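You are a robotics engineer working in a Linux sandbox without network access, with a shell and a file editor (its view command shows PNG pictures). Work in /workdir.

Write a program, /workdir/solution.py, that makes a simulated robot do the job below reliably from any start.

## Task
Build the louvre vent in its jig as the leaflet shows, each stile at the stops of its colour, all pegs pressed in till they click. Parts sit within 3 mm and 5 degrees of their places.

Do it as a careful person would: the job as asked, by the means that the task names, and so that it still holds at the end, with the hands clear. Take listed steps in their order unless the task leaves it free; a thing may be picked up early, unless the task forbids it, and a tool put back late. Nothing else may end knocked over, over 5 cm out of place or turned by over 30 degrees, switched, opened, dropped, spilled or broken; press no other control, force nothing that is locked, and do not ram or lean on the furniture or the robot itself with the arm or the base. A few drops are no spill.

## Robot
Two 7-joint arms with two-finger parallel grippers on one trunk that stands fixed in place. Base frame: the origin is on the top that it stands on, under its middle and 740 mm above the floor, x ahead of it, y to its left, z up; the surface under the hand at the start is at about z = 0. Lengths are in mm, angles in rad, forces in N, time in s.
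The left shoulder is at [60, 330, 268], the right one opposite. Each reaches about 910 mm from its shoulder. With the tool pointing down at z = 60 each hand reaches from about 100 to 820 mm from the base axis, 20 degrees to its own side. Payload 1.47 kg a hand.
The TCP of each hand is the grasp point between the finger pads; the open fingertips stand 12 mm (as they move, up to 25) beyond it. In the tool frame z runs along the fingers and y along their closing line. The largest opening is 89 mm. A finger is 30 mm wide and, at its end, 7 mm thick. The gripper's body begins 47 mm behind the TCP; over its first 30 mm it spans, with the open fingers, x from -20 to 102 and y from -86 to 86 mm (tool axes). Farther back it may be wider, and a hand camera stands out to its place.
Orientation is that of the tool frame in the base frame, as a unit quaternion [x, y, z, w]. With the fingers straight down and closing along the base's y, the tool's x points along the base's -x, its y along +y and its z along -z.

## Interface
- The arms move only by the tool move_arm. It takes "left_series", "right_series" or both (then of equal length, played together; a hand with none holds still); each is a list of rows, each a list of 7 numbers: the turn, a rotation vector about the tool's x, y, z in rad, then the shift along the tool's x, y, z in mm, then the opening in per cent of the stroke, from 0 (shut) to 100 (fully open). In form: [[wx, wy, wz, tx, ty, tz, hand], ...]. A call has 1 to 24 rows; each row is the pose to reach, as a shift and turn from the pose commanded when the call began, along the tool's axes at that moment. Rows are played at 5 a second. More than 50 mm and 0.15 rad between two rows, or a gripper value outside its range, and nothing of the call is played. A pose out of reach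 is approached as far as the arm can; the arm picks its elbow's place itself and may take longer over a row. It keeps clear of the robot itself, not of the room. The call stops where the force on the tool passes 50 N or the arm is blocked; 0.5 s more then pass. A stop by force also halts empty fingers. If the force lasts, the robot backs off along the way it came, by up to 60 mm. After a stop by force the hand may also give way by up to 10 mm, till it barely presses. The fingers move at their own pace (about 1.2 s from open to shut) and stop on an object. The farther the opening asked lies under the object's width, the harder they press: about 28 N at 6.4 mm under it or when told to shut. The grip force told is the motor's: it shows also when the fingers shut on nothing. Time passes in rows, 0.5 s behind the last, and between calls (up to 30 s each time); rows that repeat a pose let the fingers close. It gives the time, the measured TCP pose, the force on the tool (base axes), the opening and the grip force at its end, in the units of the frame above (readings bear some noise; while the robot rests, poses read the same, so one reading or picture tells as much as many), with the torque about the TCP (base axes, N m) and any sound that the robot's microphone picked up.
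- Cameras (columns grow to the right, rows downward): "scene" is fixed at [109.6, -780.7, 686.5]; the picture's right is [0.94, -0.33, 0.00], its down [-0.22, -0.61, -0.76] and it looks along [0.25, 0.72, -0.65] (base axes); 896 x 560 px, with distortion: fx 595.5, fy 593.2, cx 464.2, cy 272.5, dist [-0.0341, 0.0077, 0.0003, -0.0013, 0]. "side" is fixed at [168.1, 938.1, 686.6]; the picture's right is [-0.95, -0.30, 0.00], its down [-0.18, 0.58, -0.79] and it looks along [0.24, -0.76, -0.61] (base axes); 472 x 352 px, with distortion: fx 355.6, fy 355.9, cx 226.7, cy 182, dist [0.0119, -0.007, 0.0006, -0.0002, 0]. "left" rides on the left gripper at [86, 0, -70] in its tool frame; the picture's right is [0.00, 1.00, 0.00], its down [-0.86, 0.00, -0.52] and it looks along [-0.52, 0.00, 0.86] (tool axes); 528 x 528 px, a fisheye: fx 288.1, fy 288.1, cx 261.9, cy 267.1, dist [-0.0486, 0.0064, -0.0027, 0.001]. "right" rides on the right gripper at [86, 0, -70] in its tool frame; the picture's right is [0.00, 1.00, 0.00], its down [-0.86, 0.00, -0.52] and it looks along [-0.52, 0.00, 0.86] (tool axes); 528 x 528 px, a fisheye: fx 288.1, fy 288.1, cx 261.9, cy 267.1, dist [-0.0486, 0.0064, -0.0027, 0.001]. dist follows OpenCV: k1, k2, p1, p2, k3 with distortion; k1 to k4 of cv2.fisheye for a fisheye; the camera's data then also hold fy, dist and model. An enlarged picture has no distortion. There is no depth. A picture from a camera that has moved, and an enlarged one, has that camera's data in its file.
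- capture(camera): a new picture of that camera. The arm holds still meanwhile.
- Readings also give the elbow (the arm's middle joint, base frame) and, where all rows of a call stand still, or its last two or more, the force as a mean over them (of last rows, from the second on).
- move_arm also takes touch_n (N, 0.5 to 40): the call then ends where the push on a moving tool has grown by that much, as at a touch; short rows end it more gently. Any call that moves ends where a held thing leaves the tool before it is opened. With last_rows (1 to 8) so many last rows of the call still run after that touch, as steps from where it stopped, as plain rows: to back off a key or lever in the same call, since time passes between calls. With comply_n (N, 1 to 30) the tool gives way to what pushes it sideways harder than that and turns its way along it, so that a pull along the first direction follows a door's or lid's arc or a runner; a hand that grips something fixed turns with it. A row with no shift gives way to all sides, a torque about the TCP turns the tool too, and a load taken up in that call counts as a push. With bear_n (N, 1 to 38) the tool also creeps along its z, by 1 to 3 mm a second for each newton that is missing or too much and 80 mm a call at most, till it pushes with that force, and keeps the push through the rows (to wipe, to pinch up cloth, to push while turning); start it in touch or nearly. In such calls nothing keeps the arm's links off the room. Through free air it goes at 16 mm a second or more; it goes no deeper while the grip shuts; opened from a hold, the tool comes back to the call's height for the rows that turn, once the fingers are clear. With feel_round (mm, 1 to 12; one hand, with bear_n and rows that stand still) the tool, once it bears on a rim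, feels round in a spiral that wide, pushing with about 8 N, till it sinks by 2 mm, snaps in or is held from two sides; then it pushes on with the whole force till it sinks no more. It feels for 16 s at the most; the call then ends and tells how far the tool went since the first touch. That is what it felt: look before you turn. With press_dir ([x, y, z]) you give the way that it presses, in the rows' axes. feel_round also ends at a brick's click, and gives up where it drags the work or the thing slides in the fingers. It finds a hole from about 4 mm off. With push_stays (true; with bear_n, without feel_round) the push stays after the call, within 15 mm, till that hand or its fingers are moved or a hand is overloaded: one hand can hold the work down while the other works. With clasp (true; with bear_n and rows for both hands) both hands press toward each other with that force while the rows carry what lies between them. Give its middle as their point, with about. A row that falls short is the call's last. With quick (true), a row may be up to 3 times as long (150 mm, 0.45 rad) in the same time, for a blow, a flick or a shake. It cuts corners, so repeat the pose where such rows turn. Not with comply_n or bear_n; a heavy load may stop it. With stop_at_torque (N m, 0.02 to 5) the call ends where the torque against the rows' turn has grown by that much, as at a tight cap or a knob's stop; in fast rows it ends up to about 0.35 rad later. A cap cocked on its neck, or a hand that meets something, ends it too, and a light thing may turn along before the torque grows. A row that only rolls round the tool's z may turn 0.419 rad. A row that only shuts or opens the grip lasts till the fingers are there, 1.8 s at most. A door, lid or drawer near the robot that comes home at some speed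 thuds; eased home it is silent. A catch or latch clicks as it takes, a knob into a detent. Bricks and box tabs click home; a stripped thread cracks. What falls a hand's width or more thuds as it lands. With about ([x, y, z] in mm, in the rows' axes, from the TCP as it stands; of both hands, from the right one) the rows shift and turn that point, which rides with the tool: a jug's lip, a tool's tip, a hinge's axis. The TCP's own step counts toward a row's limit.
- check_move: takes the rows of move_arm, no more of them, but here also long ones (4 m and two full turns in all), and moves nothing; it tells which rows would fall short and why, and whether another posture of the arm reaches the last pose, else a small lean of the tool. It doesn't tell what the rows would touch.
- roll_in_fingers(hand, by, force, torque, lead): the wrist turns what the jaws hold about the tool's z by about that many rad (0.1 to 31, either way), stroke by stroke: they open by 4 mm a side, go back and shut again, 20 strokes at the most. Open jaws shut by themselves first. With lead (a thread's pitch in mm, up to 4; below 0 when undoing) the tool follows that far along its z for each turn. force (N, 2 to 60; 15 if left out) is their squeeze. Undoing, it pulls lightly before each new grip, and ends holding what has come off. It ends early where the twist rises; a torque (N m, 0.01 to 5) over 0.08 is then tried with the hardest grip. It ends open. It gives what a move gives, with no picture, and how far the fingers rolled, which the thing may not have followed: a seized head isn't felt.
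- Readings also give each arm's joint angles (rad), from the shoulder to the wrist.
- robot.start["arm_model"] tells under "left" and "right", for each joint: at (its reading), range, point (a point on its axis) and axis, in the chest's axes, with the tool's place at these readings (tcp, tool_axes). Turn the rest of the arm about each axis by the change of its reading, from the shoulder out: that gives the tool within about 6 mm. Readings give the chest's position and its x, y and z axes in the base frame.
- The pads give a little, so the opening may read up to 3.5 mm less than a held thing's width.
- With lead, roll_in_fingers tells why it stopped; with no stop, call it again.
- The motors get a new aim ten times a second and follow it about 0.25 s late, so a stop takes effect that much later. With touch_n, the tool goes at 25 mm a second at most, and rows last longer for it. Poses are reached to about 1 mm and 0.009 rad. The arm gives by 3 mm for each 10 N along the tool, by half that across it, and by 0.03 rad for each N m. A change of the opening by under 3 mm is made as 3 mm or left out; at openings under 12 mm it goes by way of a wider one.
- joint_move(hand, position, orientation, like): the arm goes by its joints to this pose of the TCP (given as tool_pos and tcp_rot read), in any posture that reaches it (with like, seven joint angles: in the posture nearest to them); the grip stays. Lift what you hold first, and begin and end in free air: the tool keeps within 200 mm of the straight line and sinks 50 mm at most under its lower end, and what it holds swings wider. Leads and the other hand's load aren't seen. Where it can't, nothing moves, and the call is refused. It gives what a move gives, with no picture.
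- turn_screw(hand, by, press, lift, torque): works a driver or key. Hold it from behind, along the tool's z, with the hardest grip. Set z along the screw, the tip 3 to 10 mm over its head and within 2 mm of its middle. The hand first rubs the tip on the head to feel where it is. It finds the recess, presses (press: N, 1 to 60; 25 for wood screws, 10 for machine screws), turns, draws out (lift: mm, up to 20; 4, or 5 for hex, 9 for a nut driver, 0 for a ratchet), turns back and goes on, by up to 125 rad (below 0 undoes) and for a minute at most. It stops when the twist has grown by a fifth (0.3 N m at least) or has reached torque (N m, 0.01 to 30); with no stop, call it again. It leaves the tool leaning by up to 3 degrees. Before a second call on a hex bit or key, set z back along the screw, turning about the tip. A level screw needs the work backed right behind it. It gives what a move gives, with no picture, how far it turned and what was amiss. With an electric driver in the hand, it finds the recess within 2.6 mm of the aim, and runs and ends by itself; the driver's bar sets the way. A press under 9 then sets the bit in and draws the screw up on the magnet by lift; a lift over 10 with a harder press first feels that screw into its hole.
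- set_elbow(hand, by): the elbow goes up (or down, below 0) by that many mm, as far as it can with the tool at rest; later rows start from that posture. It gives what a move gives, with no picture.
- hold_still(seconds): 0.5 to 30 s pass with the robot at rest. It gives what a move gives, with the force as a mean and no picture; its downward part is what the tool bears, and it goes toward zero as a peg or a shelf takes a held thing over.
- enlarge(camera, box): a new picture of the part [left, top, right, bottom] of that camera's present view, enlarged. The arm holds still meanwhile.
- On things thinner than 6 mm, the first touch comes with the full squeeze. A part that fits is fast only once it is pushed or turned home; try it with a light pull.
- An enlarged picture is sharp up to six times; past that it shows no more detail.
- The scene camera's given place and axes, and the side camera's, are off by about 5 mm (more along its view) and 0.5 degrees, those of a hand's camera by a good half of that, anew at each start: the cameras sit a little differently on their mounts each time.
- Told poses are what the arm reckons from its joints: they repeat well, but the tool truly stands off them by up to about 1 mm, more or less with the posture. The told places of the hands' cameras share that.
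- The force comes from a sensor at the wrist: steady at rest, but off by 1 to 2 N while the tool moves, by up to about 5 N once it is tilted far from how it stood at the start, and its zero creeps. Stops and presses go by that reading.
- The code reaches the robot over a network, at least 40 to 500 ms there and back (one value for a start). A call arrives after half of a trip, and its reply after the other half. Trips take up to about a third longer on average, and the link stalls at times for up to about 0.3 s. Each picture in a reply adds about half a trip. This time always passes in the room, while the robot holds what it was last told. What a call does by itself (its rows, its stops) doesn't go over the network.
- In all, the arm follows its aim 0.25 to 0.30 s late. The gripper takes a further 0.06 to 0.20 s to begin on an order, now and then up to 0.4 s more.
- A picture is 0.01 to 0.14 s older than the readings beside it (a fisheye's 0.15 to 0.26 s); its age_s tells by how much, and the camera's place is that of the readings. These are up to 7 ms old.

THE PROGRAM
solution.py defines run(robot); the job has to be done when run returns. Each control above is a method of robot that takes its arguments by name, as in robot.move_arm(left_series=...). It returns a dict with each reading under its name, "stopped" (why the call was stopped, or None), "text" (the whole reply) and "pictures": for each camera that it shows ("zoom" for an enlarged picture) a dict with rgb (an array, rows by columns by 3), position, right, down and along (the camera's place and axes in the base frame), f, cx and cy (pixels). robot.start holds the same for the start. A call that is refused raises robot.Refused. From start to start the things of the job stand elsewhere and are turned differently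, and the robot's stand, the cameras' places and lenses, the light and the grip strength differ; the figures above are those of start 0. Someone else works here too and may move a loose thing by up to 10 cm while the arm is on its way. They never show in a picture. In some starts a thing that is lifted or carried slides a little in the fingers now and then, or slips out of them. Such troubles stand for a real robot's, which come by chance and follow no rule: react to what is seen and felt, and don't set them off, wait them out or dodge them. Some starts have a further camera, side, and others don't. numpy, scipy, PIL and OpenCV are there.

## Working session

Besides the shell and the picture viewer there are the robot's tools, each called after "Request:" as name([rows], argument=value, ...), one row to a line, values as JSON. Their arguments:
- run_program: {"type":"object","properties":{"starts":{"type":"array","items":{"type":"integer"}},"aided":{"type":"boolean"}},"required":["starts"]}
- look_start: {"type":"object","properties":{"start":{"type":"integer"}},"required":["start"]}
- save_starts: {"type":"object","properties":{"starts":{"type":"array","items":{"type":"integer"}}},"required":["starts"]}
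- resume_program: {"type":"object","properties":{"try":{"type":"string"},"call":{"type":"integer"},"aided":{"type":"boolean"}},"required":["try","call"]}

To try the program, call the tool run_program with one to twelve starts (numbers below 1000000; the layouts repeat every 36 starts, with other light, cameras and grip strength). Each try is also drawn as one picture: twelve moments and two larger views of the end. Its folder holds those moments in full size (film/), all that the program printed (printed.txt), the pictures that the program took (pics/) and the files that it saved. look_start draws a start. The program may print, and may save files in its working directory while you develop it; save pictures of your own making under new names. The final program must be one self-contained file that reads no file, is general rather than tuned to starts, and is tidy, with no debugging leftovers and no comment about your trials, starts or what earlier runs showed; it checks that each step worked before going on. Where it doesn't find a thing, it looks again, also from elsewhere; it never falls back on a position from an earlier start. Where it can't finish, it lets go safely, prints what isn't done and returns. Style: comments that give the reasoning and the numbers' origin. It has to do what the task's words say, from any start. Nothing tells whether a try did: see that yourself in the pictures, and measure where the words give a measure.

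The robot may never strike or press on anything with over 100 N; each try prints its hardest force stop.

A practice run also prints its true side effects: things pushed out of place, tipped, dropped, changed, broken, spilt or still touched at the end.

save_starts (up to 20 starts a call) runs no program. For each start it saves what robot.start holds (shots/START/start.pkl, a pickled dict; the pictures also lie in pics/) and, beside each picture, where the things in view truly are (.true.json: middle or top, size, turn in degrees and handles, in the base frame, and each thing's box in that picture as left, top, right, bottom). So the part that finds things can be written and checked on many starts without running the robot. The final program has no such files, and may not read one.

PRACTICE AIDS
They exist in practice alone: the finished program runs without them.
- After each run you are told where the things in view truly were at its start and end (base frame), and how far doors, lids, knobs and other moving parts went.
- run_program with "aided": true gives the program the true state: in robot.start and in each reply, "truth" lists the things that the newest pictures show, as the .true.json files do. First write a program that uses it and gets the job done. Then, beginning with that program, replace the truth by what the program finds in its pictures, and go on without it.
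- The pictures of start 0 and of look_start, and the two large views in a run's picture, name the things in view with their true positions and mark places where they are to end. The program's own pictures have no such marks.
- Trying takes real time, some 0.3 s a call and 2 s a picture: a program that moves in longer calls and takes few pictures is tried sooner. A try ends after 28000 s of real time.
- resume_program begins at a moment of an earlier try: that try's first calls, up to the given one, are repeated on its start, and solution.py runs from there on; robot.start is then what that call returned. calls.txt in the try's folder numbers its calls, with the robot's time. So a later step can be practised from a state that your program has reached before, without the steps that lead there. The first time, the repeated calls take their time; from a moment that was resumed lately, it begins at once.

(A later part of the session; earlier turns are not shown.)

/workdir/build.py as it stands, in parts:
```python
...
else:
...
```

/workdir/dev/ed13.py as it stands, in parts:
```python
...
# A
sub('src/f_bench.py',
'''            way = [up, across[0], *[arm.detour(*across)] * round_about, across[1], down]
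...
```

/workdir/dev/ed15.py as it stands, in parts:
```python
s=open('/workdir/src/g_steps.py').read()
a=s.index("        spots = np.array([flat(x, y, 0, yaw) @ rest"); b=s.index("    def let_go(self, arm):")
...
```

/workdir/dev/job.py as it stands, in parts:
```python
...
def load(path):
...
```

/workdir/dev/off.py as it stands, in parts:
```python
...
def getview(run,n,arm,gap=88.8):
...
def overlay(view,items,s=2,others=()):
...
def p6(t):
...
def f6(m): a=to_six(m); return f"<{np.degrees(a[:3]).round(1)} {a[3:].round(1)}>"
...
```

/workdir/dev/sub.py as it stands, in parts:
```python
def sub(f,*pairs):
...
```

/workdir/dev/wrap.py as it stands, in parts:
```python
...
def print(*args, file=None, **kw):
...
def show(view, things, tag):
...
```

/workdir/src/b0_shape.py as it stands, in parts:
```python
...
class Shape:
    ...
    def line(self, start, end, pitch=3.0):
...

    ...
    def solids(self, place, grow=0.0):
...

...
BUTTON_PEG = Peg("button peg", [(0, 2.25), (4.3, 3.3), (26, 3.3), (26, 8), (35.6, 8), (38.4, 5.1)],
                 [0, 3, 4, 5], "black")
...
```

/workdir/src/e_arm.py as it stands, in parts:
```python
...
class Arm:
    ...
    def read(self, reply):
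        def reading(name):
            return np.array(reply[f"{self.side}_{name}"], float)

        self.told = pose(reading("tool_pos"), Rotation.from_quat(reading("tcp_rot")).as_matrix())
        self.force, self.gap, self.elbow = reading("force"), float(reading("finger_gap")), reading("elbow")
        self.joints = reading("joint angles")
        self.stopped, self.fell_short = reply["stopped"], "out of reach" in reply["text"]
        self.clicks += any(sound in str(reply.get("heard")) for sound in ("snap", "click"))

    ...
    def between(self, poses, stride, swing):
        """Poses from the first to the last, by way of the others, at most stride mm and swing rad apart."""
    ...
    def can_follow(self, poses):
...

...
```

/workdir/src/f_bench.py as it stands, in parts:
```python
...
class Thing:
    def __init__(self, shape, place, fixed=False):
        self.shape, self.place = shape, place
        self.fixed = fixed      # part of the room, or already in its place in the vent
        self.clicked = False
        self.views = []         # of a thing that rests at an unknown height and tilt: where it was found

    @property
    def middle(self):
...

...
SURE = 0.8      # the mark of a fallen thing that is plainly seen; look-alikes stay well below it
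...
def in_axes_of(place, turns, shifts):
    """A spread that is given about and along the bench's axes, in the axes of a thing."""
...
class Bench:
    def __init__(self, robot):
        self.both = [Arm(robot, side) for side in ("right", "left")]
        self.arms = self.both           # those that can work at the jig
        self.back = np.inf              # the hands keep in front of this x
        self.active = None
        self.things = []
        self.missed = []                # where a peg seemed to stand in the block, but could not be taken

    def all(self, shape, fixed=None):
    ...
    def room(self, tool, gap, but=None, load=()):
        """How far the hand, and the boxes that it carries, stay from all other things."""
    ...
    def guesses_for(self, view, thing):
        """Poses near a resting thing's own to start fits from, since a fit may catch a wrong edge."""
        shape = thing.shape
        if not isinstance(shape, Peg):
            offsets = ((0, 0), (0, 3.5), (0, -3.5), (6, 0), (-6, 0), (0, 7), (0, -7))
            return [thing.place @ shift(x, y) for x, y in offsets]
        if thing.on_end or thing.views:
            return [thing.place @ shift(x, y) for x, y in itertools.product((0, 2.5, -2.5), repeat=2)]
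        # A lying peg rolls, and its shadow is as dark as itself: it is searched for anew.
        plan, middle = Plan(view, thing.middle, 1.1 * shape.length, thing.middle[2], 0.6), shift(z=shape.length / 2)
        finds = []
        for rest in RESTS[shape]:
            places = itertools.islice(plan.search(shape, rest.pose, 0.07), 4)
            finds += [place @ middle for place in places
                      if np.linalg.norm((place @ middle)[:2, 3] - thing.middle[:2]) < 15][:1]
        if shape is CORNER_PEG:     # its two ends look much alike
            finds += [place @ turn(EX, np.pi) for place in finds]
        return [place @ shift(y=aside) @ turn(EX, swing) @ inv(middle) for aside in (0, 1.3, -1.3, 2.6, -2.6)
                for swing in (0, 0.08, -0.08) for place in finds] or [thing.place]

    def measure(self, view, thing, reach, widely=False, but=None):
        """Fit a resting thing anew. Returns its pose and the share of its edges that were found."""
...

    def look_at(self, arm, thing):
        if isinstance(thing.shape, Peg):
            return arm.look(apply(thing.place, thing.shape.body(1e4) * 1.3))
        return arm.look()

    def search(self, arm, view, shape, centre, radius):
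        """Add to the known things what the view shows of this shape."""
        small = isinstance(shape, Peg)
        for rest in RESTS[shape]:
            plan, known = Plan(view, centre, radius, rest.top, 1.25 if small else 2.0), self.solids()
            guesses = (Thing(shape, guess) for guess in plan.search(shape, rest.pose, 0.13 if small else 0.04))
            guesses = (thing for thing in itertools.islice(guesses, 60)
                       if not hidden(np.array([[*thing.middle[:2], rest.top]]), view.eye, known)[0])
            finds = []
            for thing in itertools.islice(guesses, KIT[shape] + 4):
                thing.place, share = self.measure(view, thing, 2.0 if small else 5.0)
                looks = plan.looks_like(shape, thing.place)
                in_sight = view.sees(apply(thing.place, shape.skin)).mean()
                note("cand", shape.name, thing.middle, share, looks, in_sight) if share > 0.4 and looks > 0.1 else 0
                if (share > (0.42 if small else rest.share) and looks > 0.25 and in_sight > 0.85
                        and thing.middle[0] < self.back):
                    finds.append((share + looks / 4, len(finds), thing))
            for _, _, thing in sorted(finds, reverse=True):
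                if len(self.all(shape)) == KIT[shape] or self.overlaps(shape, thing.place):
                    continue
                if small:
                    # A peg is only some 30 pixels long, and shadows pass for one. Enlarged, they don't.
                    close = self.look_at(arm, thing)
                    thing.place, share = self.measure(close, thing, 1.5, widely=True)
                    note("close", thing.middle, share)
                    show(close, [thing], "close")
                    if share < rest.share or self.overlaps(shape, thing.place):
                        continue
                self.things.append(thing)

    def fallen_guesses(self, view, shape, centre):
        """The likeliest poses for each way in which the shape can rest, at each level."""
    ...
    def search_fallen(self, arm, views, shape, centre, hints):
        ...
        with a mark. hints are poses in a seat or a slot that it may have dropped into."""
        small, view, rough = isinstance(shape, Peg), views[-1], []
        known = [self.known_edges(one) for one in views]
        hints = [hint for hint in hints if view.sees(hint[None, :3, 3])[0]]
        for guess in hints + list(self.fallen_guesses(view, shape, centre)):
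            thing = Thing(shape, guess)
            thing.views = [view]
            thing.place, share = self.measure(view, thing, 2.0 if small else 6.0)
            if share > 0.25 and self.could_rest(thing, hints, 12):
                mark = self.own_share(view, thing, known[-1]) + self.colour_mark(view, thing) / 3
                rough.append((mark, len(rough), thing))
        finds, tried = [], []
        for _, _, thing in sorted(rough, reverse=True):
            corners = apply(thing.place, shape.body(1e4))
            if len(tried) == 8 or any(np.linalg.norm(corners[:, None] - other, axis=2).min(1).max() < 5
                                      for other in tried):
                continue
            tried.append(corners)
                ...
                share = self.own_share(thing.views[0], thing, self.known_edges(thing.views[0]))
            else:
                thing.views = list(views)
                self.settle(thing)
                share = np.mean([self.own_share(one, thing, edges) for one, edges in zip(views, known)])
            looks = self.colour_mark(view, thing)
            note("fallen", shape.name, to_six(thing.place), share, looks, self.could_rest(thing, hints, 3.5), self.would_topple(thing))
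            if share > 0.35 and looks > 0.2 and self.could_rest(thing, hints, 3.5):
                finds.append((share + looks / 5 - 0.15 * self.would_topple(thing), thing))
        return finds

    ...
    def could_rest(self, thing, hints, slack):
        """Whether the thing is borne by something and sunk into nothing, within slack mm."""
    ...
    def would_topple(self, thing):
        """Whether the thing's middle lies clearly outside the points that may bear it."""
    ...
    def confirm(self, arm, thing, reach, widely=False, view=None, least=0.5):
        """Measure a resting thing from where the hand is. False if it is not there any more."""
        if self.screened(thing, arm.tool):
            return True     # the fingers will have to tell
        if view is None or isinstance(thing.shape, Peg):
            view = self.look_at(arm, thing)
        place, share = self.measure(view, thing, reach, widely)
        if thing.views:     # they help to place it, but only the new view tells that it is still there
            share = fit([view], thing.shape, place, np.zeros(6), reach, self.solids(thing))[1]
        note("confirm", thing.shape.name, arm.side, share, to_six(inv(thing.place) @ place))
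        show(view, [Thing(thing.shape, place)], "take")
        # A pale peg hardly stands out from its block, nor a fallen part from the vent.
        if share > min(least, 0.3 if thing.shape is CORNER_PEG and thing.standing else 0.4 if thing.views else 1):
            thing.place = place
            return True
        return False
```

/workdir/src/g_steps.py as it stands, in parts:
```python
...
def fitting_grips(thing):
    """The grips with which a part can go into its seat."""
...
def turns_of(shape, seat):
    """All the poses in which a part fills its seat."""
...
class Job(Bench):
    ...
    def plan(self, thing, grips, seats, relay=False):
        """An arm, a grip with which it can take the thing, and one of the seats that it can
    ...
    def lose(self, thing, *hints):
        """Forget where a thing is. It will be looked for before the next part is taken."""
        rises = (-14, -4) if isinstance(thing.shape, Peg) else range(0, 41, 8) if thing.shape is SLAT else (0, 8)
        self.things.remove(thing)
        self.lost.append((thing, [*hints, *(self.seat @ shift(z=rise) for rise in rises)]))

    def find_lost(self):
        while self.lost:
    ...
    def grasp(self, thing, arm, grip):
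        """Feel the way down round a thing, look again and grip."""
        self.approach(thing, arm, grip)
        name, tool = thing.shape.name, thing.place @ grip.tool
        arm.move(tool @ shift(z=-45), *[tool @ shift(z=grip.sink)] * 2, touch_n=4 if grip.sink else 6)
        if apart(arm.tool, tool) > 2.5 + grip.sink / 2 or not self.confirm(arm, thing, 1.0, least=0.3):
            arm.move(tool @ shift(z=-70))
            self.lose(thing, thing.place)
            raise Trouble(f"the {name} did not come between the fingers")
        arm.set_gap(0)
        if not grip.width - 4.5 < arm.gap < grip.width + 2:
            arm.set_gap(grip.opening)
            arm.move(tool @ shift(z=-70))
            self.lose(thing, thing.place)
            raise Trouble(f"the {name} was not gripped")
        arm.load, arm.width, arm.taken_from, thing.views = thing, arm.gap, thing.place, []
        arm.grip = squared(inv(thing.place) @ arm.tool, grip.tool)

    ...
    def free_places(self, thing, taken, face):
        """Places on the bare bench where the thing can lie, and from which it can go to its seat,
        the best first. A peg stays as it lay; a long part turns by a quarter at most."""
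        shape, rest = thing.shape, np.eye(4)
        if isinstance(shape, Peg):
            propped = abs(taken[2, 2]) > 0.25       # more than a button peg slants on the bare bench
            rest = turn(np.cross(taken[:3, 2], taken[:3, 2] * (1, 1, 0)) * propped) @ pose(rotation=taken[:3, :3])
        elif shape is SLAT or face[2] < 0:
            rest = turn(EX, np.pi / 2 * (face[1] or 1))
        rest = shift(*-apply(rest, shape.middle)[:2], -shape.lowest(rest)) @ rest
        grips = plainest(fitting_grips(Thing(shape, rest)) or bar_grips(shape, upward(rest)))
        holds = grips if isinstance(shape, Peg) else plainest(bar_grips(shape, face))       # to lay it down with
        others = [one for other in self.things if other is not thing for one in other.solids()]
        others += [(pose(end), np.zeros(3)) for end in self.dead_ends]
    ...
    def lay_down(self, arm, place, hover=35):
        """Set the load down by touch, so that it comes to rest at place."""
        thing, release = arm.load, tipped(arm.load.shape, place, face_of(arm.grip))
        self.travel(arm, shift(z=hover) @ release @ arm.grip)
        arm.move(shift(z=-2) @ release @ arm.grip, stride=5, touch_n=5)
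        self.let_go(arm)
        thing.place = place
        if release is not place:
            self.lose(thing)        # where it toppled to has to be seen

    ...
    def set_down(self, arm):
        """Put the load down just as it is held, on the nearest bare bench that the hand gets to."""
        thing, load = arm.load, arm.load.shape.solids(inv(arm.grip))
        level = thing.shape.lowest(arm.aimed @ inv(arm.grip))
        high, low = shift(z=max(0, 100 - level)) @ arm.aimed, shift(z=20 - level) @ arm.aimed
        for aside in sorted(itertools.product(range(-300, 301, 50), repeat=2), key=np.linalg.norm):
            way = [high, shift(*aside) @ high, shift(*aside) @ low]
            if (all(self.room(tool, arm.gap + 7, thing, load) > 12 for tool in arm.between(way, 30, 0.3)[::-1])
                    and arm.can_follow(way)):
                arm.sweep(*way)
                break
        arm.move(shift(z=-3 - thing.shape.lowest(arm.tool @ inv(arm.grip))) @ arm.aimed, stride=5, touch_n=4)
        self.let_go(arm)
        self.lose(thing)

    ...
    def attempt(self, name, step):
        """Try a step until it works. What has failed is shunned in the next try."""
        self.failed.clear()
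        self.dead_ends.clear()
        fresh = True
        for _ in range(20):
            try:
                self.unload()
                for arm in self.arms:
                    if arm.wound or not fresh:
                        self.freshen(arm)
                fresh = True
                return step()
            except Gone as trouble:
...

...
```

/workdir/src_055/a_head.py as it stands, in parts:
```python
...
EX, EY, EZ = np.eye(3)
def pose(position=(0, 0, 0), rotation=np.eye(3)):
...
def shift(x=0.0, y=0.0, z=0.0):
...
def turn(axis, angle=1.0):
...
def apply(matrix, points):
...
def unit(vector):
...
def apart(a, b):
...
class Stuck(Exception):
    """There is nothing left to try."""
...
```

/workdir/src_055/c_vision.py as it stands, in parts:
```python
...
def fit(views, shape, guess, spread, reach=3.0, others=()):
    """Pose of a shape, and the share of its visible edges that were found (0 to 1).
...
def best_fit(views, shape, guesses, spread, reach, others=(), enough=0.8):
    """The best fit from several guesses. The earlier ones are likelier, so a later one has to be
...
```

View /tmp/m.png

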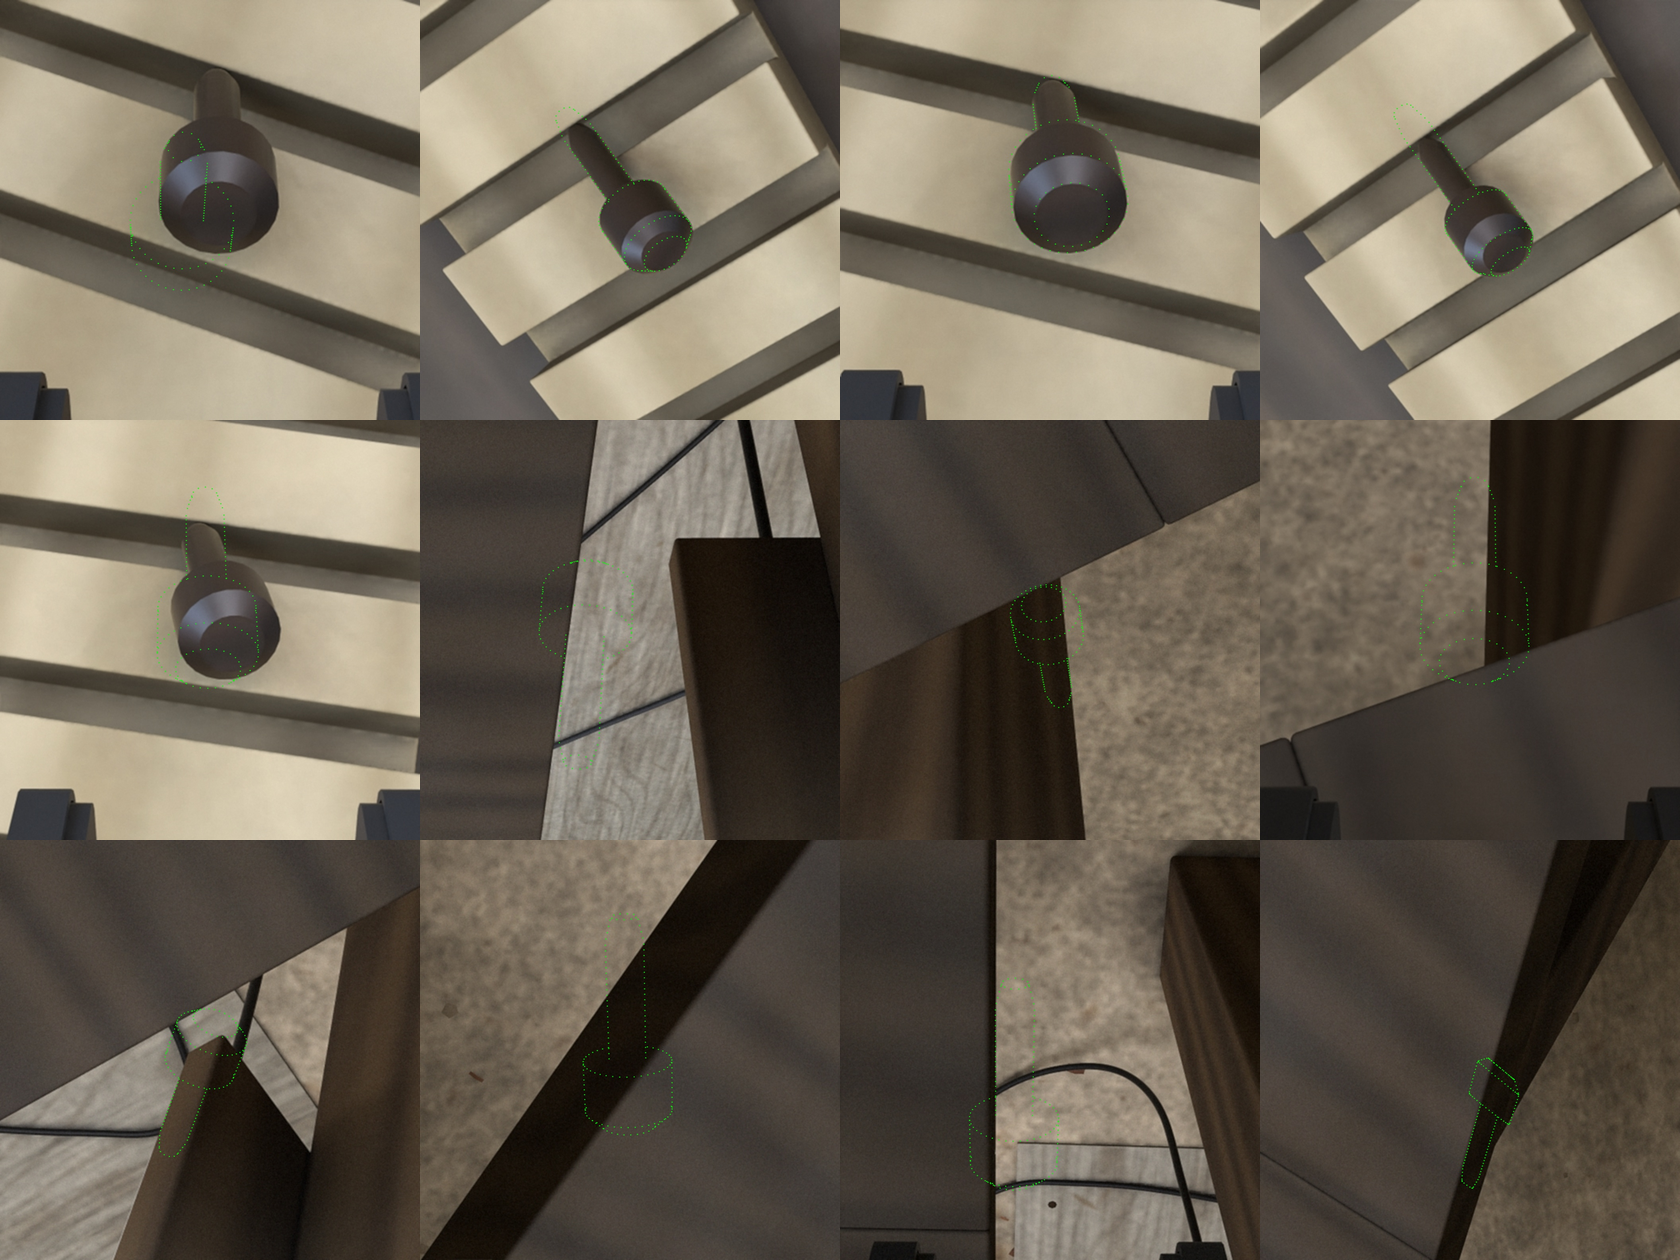

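```bash
cd /workdir && cat dev/off.py | cut -c1-200; grep -n "^def best_fit" -A22 src/c_vision.py; grep -n "^def fit" -A36 src/c_vision.py; ls runs/060_start112/pics | head -5; ls runs/060_start112/pics | wc -l; awk -F'[][]' '$2>=1898 && $2<=2430' runs/060_start112/notes.txt | grep fallen | awk '$(NF-3)>0.42 && $(NF-1)=="True"' | sed 's/button peg//' | cut -c1-100
```

```text
# offline helpers: load the sources, views with a run's calibration
import sys; sys.path.insert(0,'/workdir/dev')
from lib import *
import pickle
def note(*a): print(*a)
def show(*a): pass
for _f in sorted(glob.glob('/workdir/src/*.py')): exec(compile(open(_f).read(),_f,'exec'))
CAM=pose((86,0,-70),np.array([[0,1,0],[-0.8558,0,-0.5173],[-0.5173,0,0.8558]]).T)
def state(run,k='*'): return pickle.load(open(sorted(glob.glob(f'/workdir/runs/{run}/state{k}*.pkl') or glob.glob(f'/workdir/runs/{run}*/state{k}*.pkl'))[-1],'rb'))
def picfile(run,n):
    d=sorted(glob.glob(f'/workdir/runs/{run}*'))[0]
    if not os.path.exists(d+'/log.txt'): return glob.glob(f'{d}/pics/{n:03d}_*.png')[0]
    ns=[int(l.split()[0]) for l in open(d+'/log.txt') if l.split()[1] in ('capture','enlarge')]
    fs=sorted(glob.glob(d+'/pics/*.png'),key=lambda f:int(os.path.basename(f).split('_')[0]))
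    return fs[len(fs)-len(ns):][ns.index(n)]
def getview(run,n,arm,gap=88.8):
    f=picfile(run,n)
    v=View(loadpic(f),inv(arm['origin']),arm['mount'],[],arm['tint'])
    v.tool=inv(arm['origin'])@v.told@inv(CAM); v.blockers=[(v.tool@m,h+1) for m,h in hand_boxes(gap)[:7]]
    return v
def overlay(view,items,s=2,others=()):
    im=cv2.resize(view.rgb.astype(np.uint8),None,fx=s,fy=s,interpolation=cv2.INTER_CUBIC)
    for shape,place in items:
        _,px,*_=drawn_edges(view,shape,place,others)
        for u in px: cv2.circle(im,tuple(np.round(((u+0.5)*s-0.5)*16).astype(int)),14,(0,255,0),-1,cv2.LINE_AA,4)
    return im
import re
SH={s.name:s for s in list(globals().values()) if isinstance(s,Shape)}
def p6(t):
    v=np.array([float(x) for x in re.findall(r'-?\d+\.?\d*(?:e-?\d+)?',t)][:6]); v[:3]=np.radians(v[:3]); return from_six(v)
def f6(m): a=to_six(m); return f"<{np.degrees(a[:3]).round(1)} {a[3:].round(1)}>"
def events(run):
    d=sorted(glob.glob(f'/workdir/runs/{run}*'))[0]; st=state(run); arms={a['side']:a for a in st['arms']}
    for l in open(d+'/notes.txt'):
        m=re.match(r'\[(\d+)\] (\w+) (.*)',l)
        if not m: continue
        n,kind,rest=int(m[1]),m[2],m[3]
        if kind=='take': grip=p6(rest); wd=[float(x) for x in re.findall(r'\d+\.?\d*',rest[rest.index('>'):].replace('float64',''))]
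        if kind=='confirm':
            m=re.match(r'(.*) (left|right) ',rest); shape,side=SH[m[1]],m[2]
        if kind in('confirm','held'): yield n,kind,shape,arms[side],grip,wd,rest
171:def best_fit(views, shape, guesses, spread, reach, others=(), enough=0.8):
172-    """The best fit from several guesses. The earlier ones are likelier, so a later one has to be
173-    clearly better, and is not even tried once a fit is good enough."""
174-    best = None
175-    for guess in guesses:
176-        result = fit(views, shape, guess, spread, reach, others)
177-        if best is None or result[1] > best[1] + 0.03:
178-            best = result
179-        if best[1] > enough:
180-            break
181-    return best
129:def fit(views, shape, guess, spread, reach=3.0, others=()):
130-    """Pose of a shape, and the share of its visible edges that were found (0 to 1).
131-
132-    spread is how far the pose may be off the guess (three turns and three shifts in the shape's
133-    axes), reach how far from the drawn edges to look (mm). The pull narrows round by round, so
134-    that a strong edge nearby draws the shape in at first, but does not bias the result.
135-    """
136-    spread = np.maximum(np.asarray(spread, float), 1e-6)
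137-    steps = np.array([1e-4] * 3 + [1e-2] * 3)
138-    six = np.zeros(6)
139-    for narrow in (1.0, 0.5, 0.2, 0.0):
140-        found, lengthwise = [], []
141-        for view in views:
142-            points, pixels, tangents, scale, along = drawn_edges(view, shape, guess @ from_six(six), others)
143-            if len(points):
144-                lengthwise.append(along)
145-                width = np.maximum(0.6 * reach * narrow * scale, 0.9)
146-                normals, offsets, strengths = edge_candidates(view, pixels, tangents, 2.5 * width.max())
147-                levels = (pixels * normals).sum(1)[:, None] + offsets
148-                found.append((view, points, normals, levels, strengths, width[:, None]))
149-        if sum(len(entry[1]) for entry in found) < 12:
150-            return guess, 0.0
151-        for _ in range(5):
152-            matrix, vector, marks = np.diag(spread ** -2.0), -six / spread ** 2, []
153-            places = [guess @ from_six(six + step) for step in (0 * six, *np.diag(steps))]
154-            for view, points, normals, levels, strengths, width in found:
155-                back = inv(view.frame)
156-                drawn = np.array([(view.project(apply(back @ place, points)) * normals).sum(1)
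157-                                  for place in places])
158-                slopes = (drawn[1:] - drawn[0]).T / steps
159-                misses = levels - drawn[0][:, None]
160-                pulls = strengths * np.exp(-0.5 * (misses / width) ** 2)
161-                miss = np.take_along_axis(misses, pulls.argmax(1)[:, None], 1)[:, 0]
162-                weight = pulls.max(1) / width[:, 0] ** 2
163-                matrix += slopes.T @ (slopes * weight[:, None])
164-                vector += slopes.T @ (miss * weight)
165-                marks.append(pulls.max(1))
1980_zoom.json
1980_zoom.png
1989_zoom.json
1989_zoom.png
1996_zoom.json
4292
[1926] fallen  <[-51.5  46.9  97.7] [-41.9 201.3  20.1]> 0.64 1.00 True True
[2243] fallen  <[-56.   62.   92.4] [-44.1 198.   25.7]> 0.47 1.00 True False
```

```bash
cd /workdir && cat > /tmp/t1.py <<'EOF'
import sys,time; sys.path.insert(0,'/workdir/dev')
from job import *
job=load('/workdir/runs/056_start112/state29_1898.pkl'); arm=vars(job.both[1])
peg=[t for t in job.all(BUTTON_PEG,False)]; print([f6(t.place) for t in peg]); job.things.remove(peg[0])
V={n:getview('060_start112',n,arm,26 if n in(1913,2178,2426) else 88.8) for n in (1926,2243,1913,2178,2426)}
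ims=[]
for n0,p in ((1926,'-51.5 46.9 97.7 -41.9 201.3 20.1'),(2243,'-56. 62. 92.4 -44.1 198. 25.7')):
  for n in (2178,2426):
    t=Thing(BUTTON_PEG,p6(p)); t.views=[V[n0]]; t0=time.time()
    place,share=job.measure(V[n],t,1.5,True)
    s1=fit([V[n]],t.shape,place,np.zeros(6),1.5,job.solids(t))[1]
    print(n0,n,'old',f6(place),round(share,2),round(s1,2),round(time.time()-t0,1))
    t0=time.time()
    head=apply(t.place,(0,0,32)); ray=unit(head-V[n0].eye); ax=unit(np.cross(t.place[:3,2],ray))
    gs=[pose(head+far*ray)@turn(ax,a)@pose(-head)@t.place for far in (0,4,-4,8,-8) for a in (0,0.15,-0.15,0.3,-0.3)]
    spread=in_axes_of(t.place,(0.1,0.1,0.07),(1.5,1.5,6))
    place,share=best_fit([V[n],V[n0]],t.shape,gs,spread,1.5,job.solids(t))
    s1=fit([V[n]],t.shape,place,np.zeros(6),1.5,job.solids(t))[1]
    s2=fit([V[n]],t.shape,place,[0.02]*3+[0.7]*3,1.5,job.solids(t))[1]
    print(n0,n,'new',f6(place),np.degrees(np.arcsin(place[2,2])).round(),round(share,2),round(s1,2),round(s2,2),round(time.time()-t0,1))
    ims+=[cv2.resize(overlay(V[k],[(BUTTON_PEG,place)],1),(400,400)) for k in (n0,n)]
cv2.imwrite('/tmp/m.png',np.vstack([np.hstack(ims[:4]),np.hstack(ims[4:])])[...,::-1])
EOF
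timeout 300 python3 /tmp/t1.py
```

```text
['<[-46.9  35.3 101.3] [-41.4 204.6  18.4]>']
1926 2178 old <[-45.   41.3 110.7] [-42.7 204.7  22.3]> 0.63 0.25 0.7
1926 2178 new <[-48.5  32.4  94.6] [-42.7 204.5  22.3]> 39.0 0.63 0.25 0.71 2.0
1926 2426 old <[-45.1  41.4 110.7] [-42.5 204.6  21.7]> 0.63 0.3 0.7
1926 2426 new <[-48.6  31.7  93.6] [-42.5 204.6  21.7]> 39.0 0.63 0.29 0.7 2.0
2243 2178 old <[-49.4  58.1 105.3] [-44.8 200.5  27.5]> 0.34 0.17 0.8
2243 2178 new <[-46.7  35.  101.1] [-42.7 204.9  21.4]> 40.0 0.7 0.25 0.71 2.0
2243 2426 old <[-50.5  60.  103.3] [-45. 200.  28.]> 0.33 0.2 0.7
2243 2426 new <[-44.   42.7 114.2] [-42.5 204.8  21. ]> 39.0 0.69 0.31 0.73 1.9
```

```bash
cd /workdir && python3 - <<'EOF'
import pickle,glob,numpy as np
np.set_printoptions(precision=0,suppress=True)
for f in sorted(glob.glob('runs/060_start112/lost29_*.pkl')):
    st=pickle.load(open(f,'rb')); print(f[-8:],[p[:3,3] for n,p,h in st['lost']])
# where loose things stood at the start in all dev runs, jig frame
lo={};
for f in glob.glob('runs/0[3-5]*/state04_*.pkl'):
    st=pickle.load(open(f,'rb'))
    for n,d in st['things']:
        lo.setdefault(n,[]).append(d['place'][:2,3])
    lo.setdefault('back',[]).append((st['back'],0))
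for n,v in lo.items(): v=np.array(v); print(n,len(v),v.min(0),v.max(0))
EOF
```

```text
1920.pkl [array([-41., 205.,  18.])]
2185.pkl [array([-42., 201.,  20.])]
2432.pkl [array([-44., 198.,  26.])]
2665.pkl [array([-188., -546.,   38.])]
3069.pkl [array([-171., -575.,    1.])]
3512.pkl [array([-331., -570.,    7.])]
3600.pkl [array([ -60., -553.,    1.])]
4002.pkl [array([ -95., -549.,    1.])]
4420.pkl [array([ -81., -580.,    4.])]
4811.pkl [array([-219., -537.,   -1.])]
jig 110 [0. 0.] [0. 0.]
post 330 [-371. -399.] [-250.  721.]
leaflet 110 [ 168. -125.] [217.  57.]
red stile 110 [-136. -217.] [  55. -176.]
blue stile 110 [ -87. -311.] [  71. -251.]
rail 220 [-168. -489.] [ 191. -315.]
peg block 110 [ 56. 229.] [243. 282.]
cover bead 217 [-187.  373.] [181. 557.]
slat 541 [-165.  186.] [-12. 607.]
rack 110 [-142.  246.] [-15. 400.]
corner peg 439 [ 36. 178.] [227. 333.]
button peg 440 [-83.  62.] [352. 474.]
back 110 [358.   0.] [407.   0.]
```

```bash
cd /workdir && cat > /tmp/e3.py <<'EOF'
import sys; sys.path.insert(0,'/workdir/dev')
from sub import sub
sub('src/e_arm.py',
'''        self.joints = reading("joint angles")
''',
'''        self.joints, self.clock = reading("joint angles"), reply["clock"]
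''')
sub('src/f_bench.py',
'''        self.views = []         # of a thing that rests at an unknown height and tilt: where it was found
''',
'''        self.views = []         # of a thing that rests at an unknown height and tilt: where it was found
        self.sought = None      # of a doubtful find: the lost thing that it is taken for
''',
'''        self.missed = []                # where a peg seemed to stand in the block, but could not be taken
''',
'''        self.missed = []                # where a thing seemed to be, but could not be taken
''',
'''        if thing.on_end or thing.views:
            return [thing.place @ shift(x, y) for x, y in itertools.product((0, 2.5, -2.5), repeat=2)]
''',
'''        if thing.on_end or thing.views:
            guesses = [thing.place @ shift(x, y) for x, y in itertools.product((0, 2.5, -2.5), repeat=2)]
            head = apply(thing.place, (shape.length - 6) * EZ)
            # The view in which it was found left open how far off it is, and how it slants along the sight line.
            for ray in [unit(head - first.eye) for first in thing.views if first is not view]:
                guesses += [pose(head + far * ray) @ turn(unit(np.cross(thing.place[:3, 2], ray)), slant) @ pose(-head)
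                            @ thing.place for far in (0, 4, -4, 8, -8) for slant in (0, 0.15, -0.15, 0.3, -0.3)]
            return guesses
''',
'''    def look_at(self, arm, thing):
''',
'''    def on_bench(self, thing):
        """The bench ends about 530 mm to the jig's right, and much that shows beyond it passes for a peg."""
        x, y, _ = thing.middle
        return x < self.back and (not isinstance(thing.shape, Peg) or -500 < y < 600)

    def look_at(self, arm, thing):
''',
'''                if (share > (0.42 if small else rest.share) and looks > 0.25 and in_sight > 0.85
                        and thing.middle[0] < self.back):
''',
'''                if (share > (0.42 if small else rest.share) and looks > 0.25 and in_sight > 0.85
                        and self.on_bench(thing)):
''',
'''            if share > 0.25 and self.could_rest(thing, hints, 12):
''',
'''            if share > 0.25 and self.on_bench(thing) and self.could_rest(thing, hints, 12):
''',
'''                finds.append((share + looks / 5 - 0.15 * self.would_topple(thing), thing))
''',
'''                misses = sum(apart(thing.place, place) < 6 for place in self.missed)
                finds.append((share + looks / 5 - 0.15 * self.would_topple(thing) - 0.05 * misses, thing))
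''',
'''                self.things.append(thing)
                show(thing.views[-1], [thing], "fallen")
''',
'''                thing.sought = None if mark > SURE else lost
                self.things.append(thing)
                show(thing.views[-1], [thing], "fallen")
''',
'''        if thing.views:     # they help to place it, but only the new view tells that it is still there
            share = fit([view], thing.shape, place, np.zeros(6), reach, self.solids(thing))[1]
''',
'''        if thing.views:     # they help to place it, but only the new view tells that it is still there
            play = np.repeat([0.02, 0.7], 3) * isinstance(thing.shape, Peg)     # enlarged, the arm's own errors show
            place, share = fit([view], thing.shape, place, play, reach, self.solids(thing))
''',
'''            thing.place = place
            return True
        return False''',
'''            thing.place, thing.sought = place, None
            return True
        return False''')
sub('src/g_steps.py',
'''        self.things.remove(thing)
        self.lost.append((thing, [*hints,''',
'''        self.things.remove(thing)
        if thing.sought:        # it was a look-alike, so the search starts from the old place again
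            self.missed.append(thing.place)
        self.lost.append((thing.sought or thing, [*hints,''',
'''        arm.load, arm.width, arm.taken_from, thing.views = thing, arm.gap, thing.place, []
''',
'''        arm.load, arm.width, arm.taken_from, thing.views, thing.sought = thing, arm.gap, thing.place, [], None
''',
'''            if (all(self.room(tool, arm.gap + 7, thing, load) > 12 for tool in arm.between(way, 30, 0.3)[::-1])
                    and arm.can_follow(way)):
''',
'''            rooms = (self.room(tool, arm.gap + 7, thing, load) for tool in arm.between(way, 30, 0.3)[::-1])
            if abs(way[-1][1, 3]) < 440 and all(room > 12 for room in rooms) and arm.can_follow(way):
''',
'''        fresh = True
        for _ in range(20):
            try:
''',
'''        fresh, began = True, max(arm.clock for arm in self.both)
        for _ in range(20):
            if max(arm.clock for arm in self.both) > began + 1800:      # a step takes a minute or two
                raise Stuck("half an hour of trying has not helped")
            try:
''')
EOF
python3 /tmp/e3.py && python3 build.py final && python3 dev/lint.py | head -1; cat > /tmp/t2.py <<'EOF'
import sys,time; sys.path.insert(0,'/workdir/dev')
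from job import *
job=load('/workdir/runs/056_start112/state29_1898.pkl'); arm=job.both[1]
peg=[t for t in job.all(BUTTON_PEG,False)]; job.things.remove(peg[0])
V={n:getview('060_start112',n,vars(arm),26 if n in(1913,2178,2426) else 88.8) for n in (1926,2243,1913,2178,2426)}
for n0,p in ((1926,'-51.5 46.9 97.7 -41.9 201.3 20.1'),(2243,'-56. 62. 92.4 -44.1 198. 25.7')):
  for n in (2178,2426):
    t=Thing(BUTTON_PEG,p6(p)); t.views=[V[n0]]; job.look_at=lambda a,t:V[n]; job.screened=lambda *a:False
    print(job.confirm(arm,t,1.5,True), f6(t.place))
job.things.append(t); job.seat=shift(91,54,42)
t0=time.time(); c=job.plan(t,fitting_grips(t),turns_of(BUTTON_PEG,job.seat)); print(c and (c[0].side,c[1][1:]),time.time()-t0)
EOF
timeout 300 python3 /tmp/t2.py 2>&1 | cut -c1-150; grep -n '"clock"\|clock' start0/*.txt 2>/dev/null | head -3; python3 -c "
import pickle,glob; st=pickle.load(open(glob.glob('/workdir/shots/*/start.pkl')[0],'rb')); print(st['clock'])"
```

```text
2632 lines; longest 120 over 125: 0 over 120: 0
confirm button peg left 0.7059251837141994 [-0.1  -0.16  0.15  2.93 -0.11  1.19]
True <[-44.5  41.  110.9] [-42.7 203.7  18.1]>
confirm button peg left 0.7106954669550718 [-0.1  -0.15  0.15  3.07 -0.26  1.31]
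True <[-44.6  41.  110.9] [-42.6 203.9  18.1]>
confirm button peg left 0.7144524165805322 [-0.26 -0.33  0.18  8.33 -4.    2.95]
True <[-43.2  43.6 115.5] [-42.7 203.7  18. ]>
confirm button peg left 0.7306282546830338 [-0.25 -0.34  0.14  8.47 -4.14  3.04]
True <[-43.8  42.5 113.7] [-42.6 203.8  17.8]>
('left', (np.float64(16.0), np.float64(26.0), 0.0, 0)) 2.546745538711548
0.0
```

```bash
cd /workdir && python3 build.py final && cp solution.py final_061.py && rm -rf src_061 && cp -r src src_061
```

```text
(no output)
```

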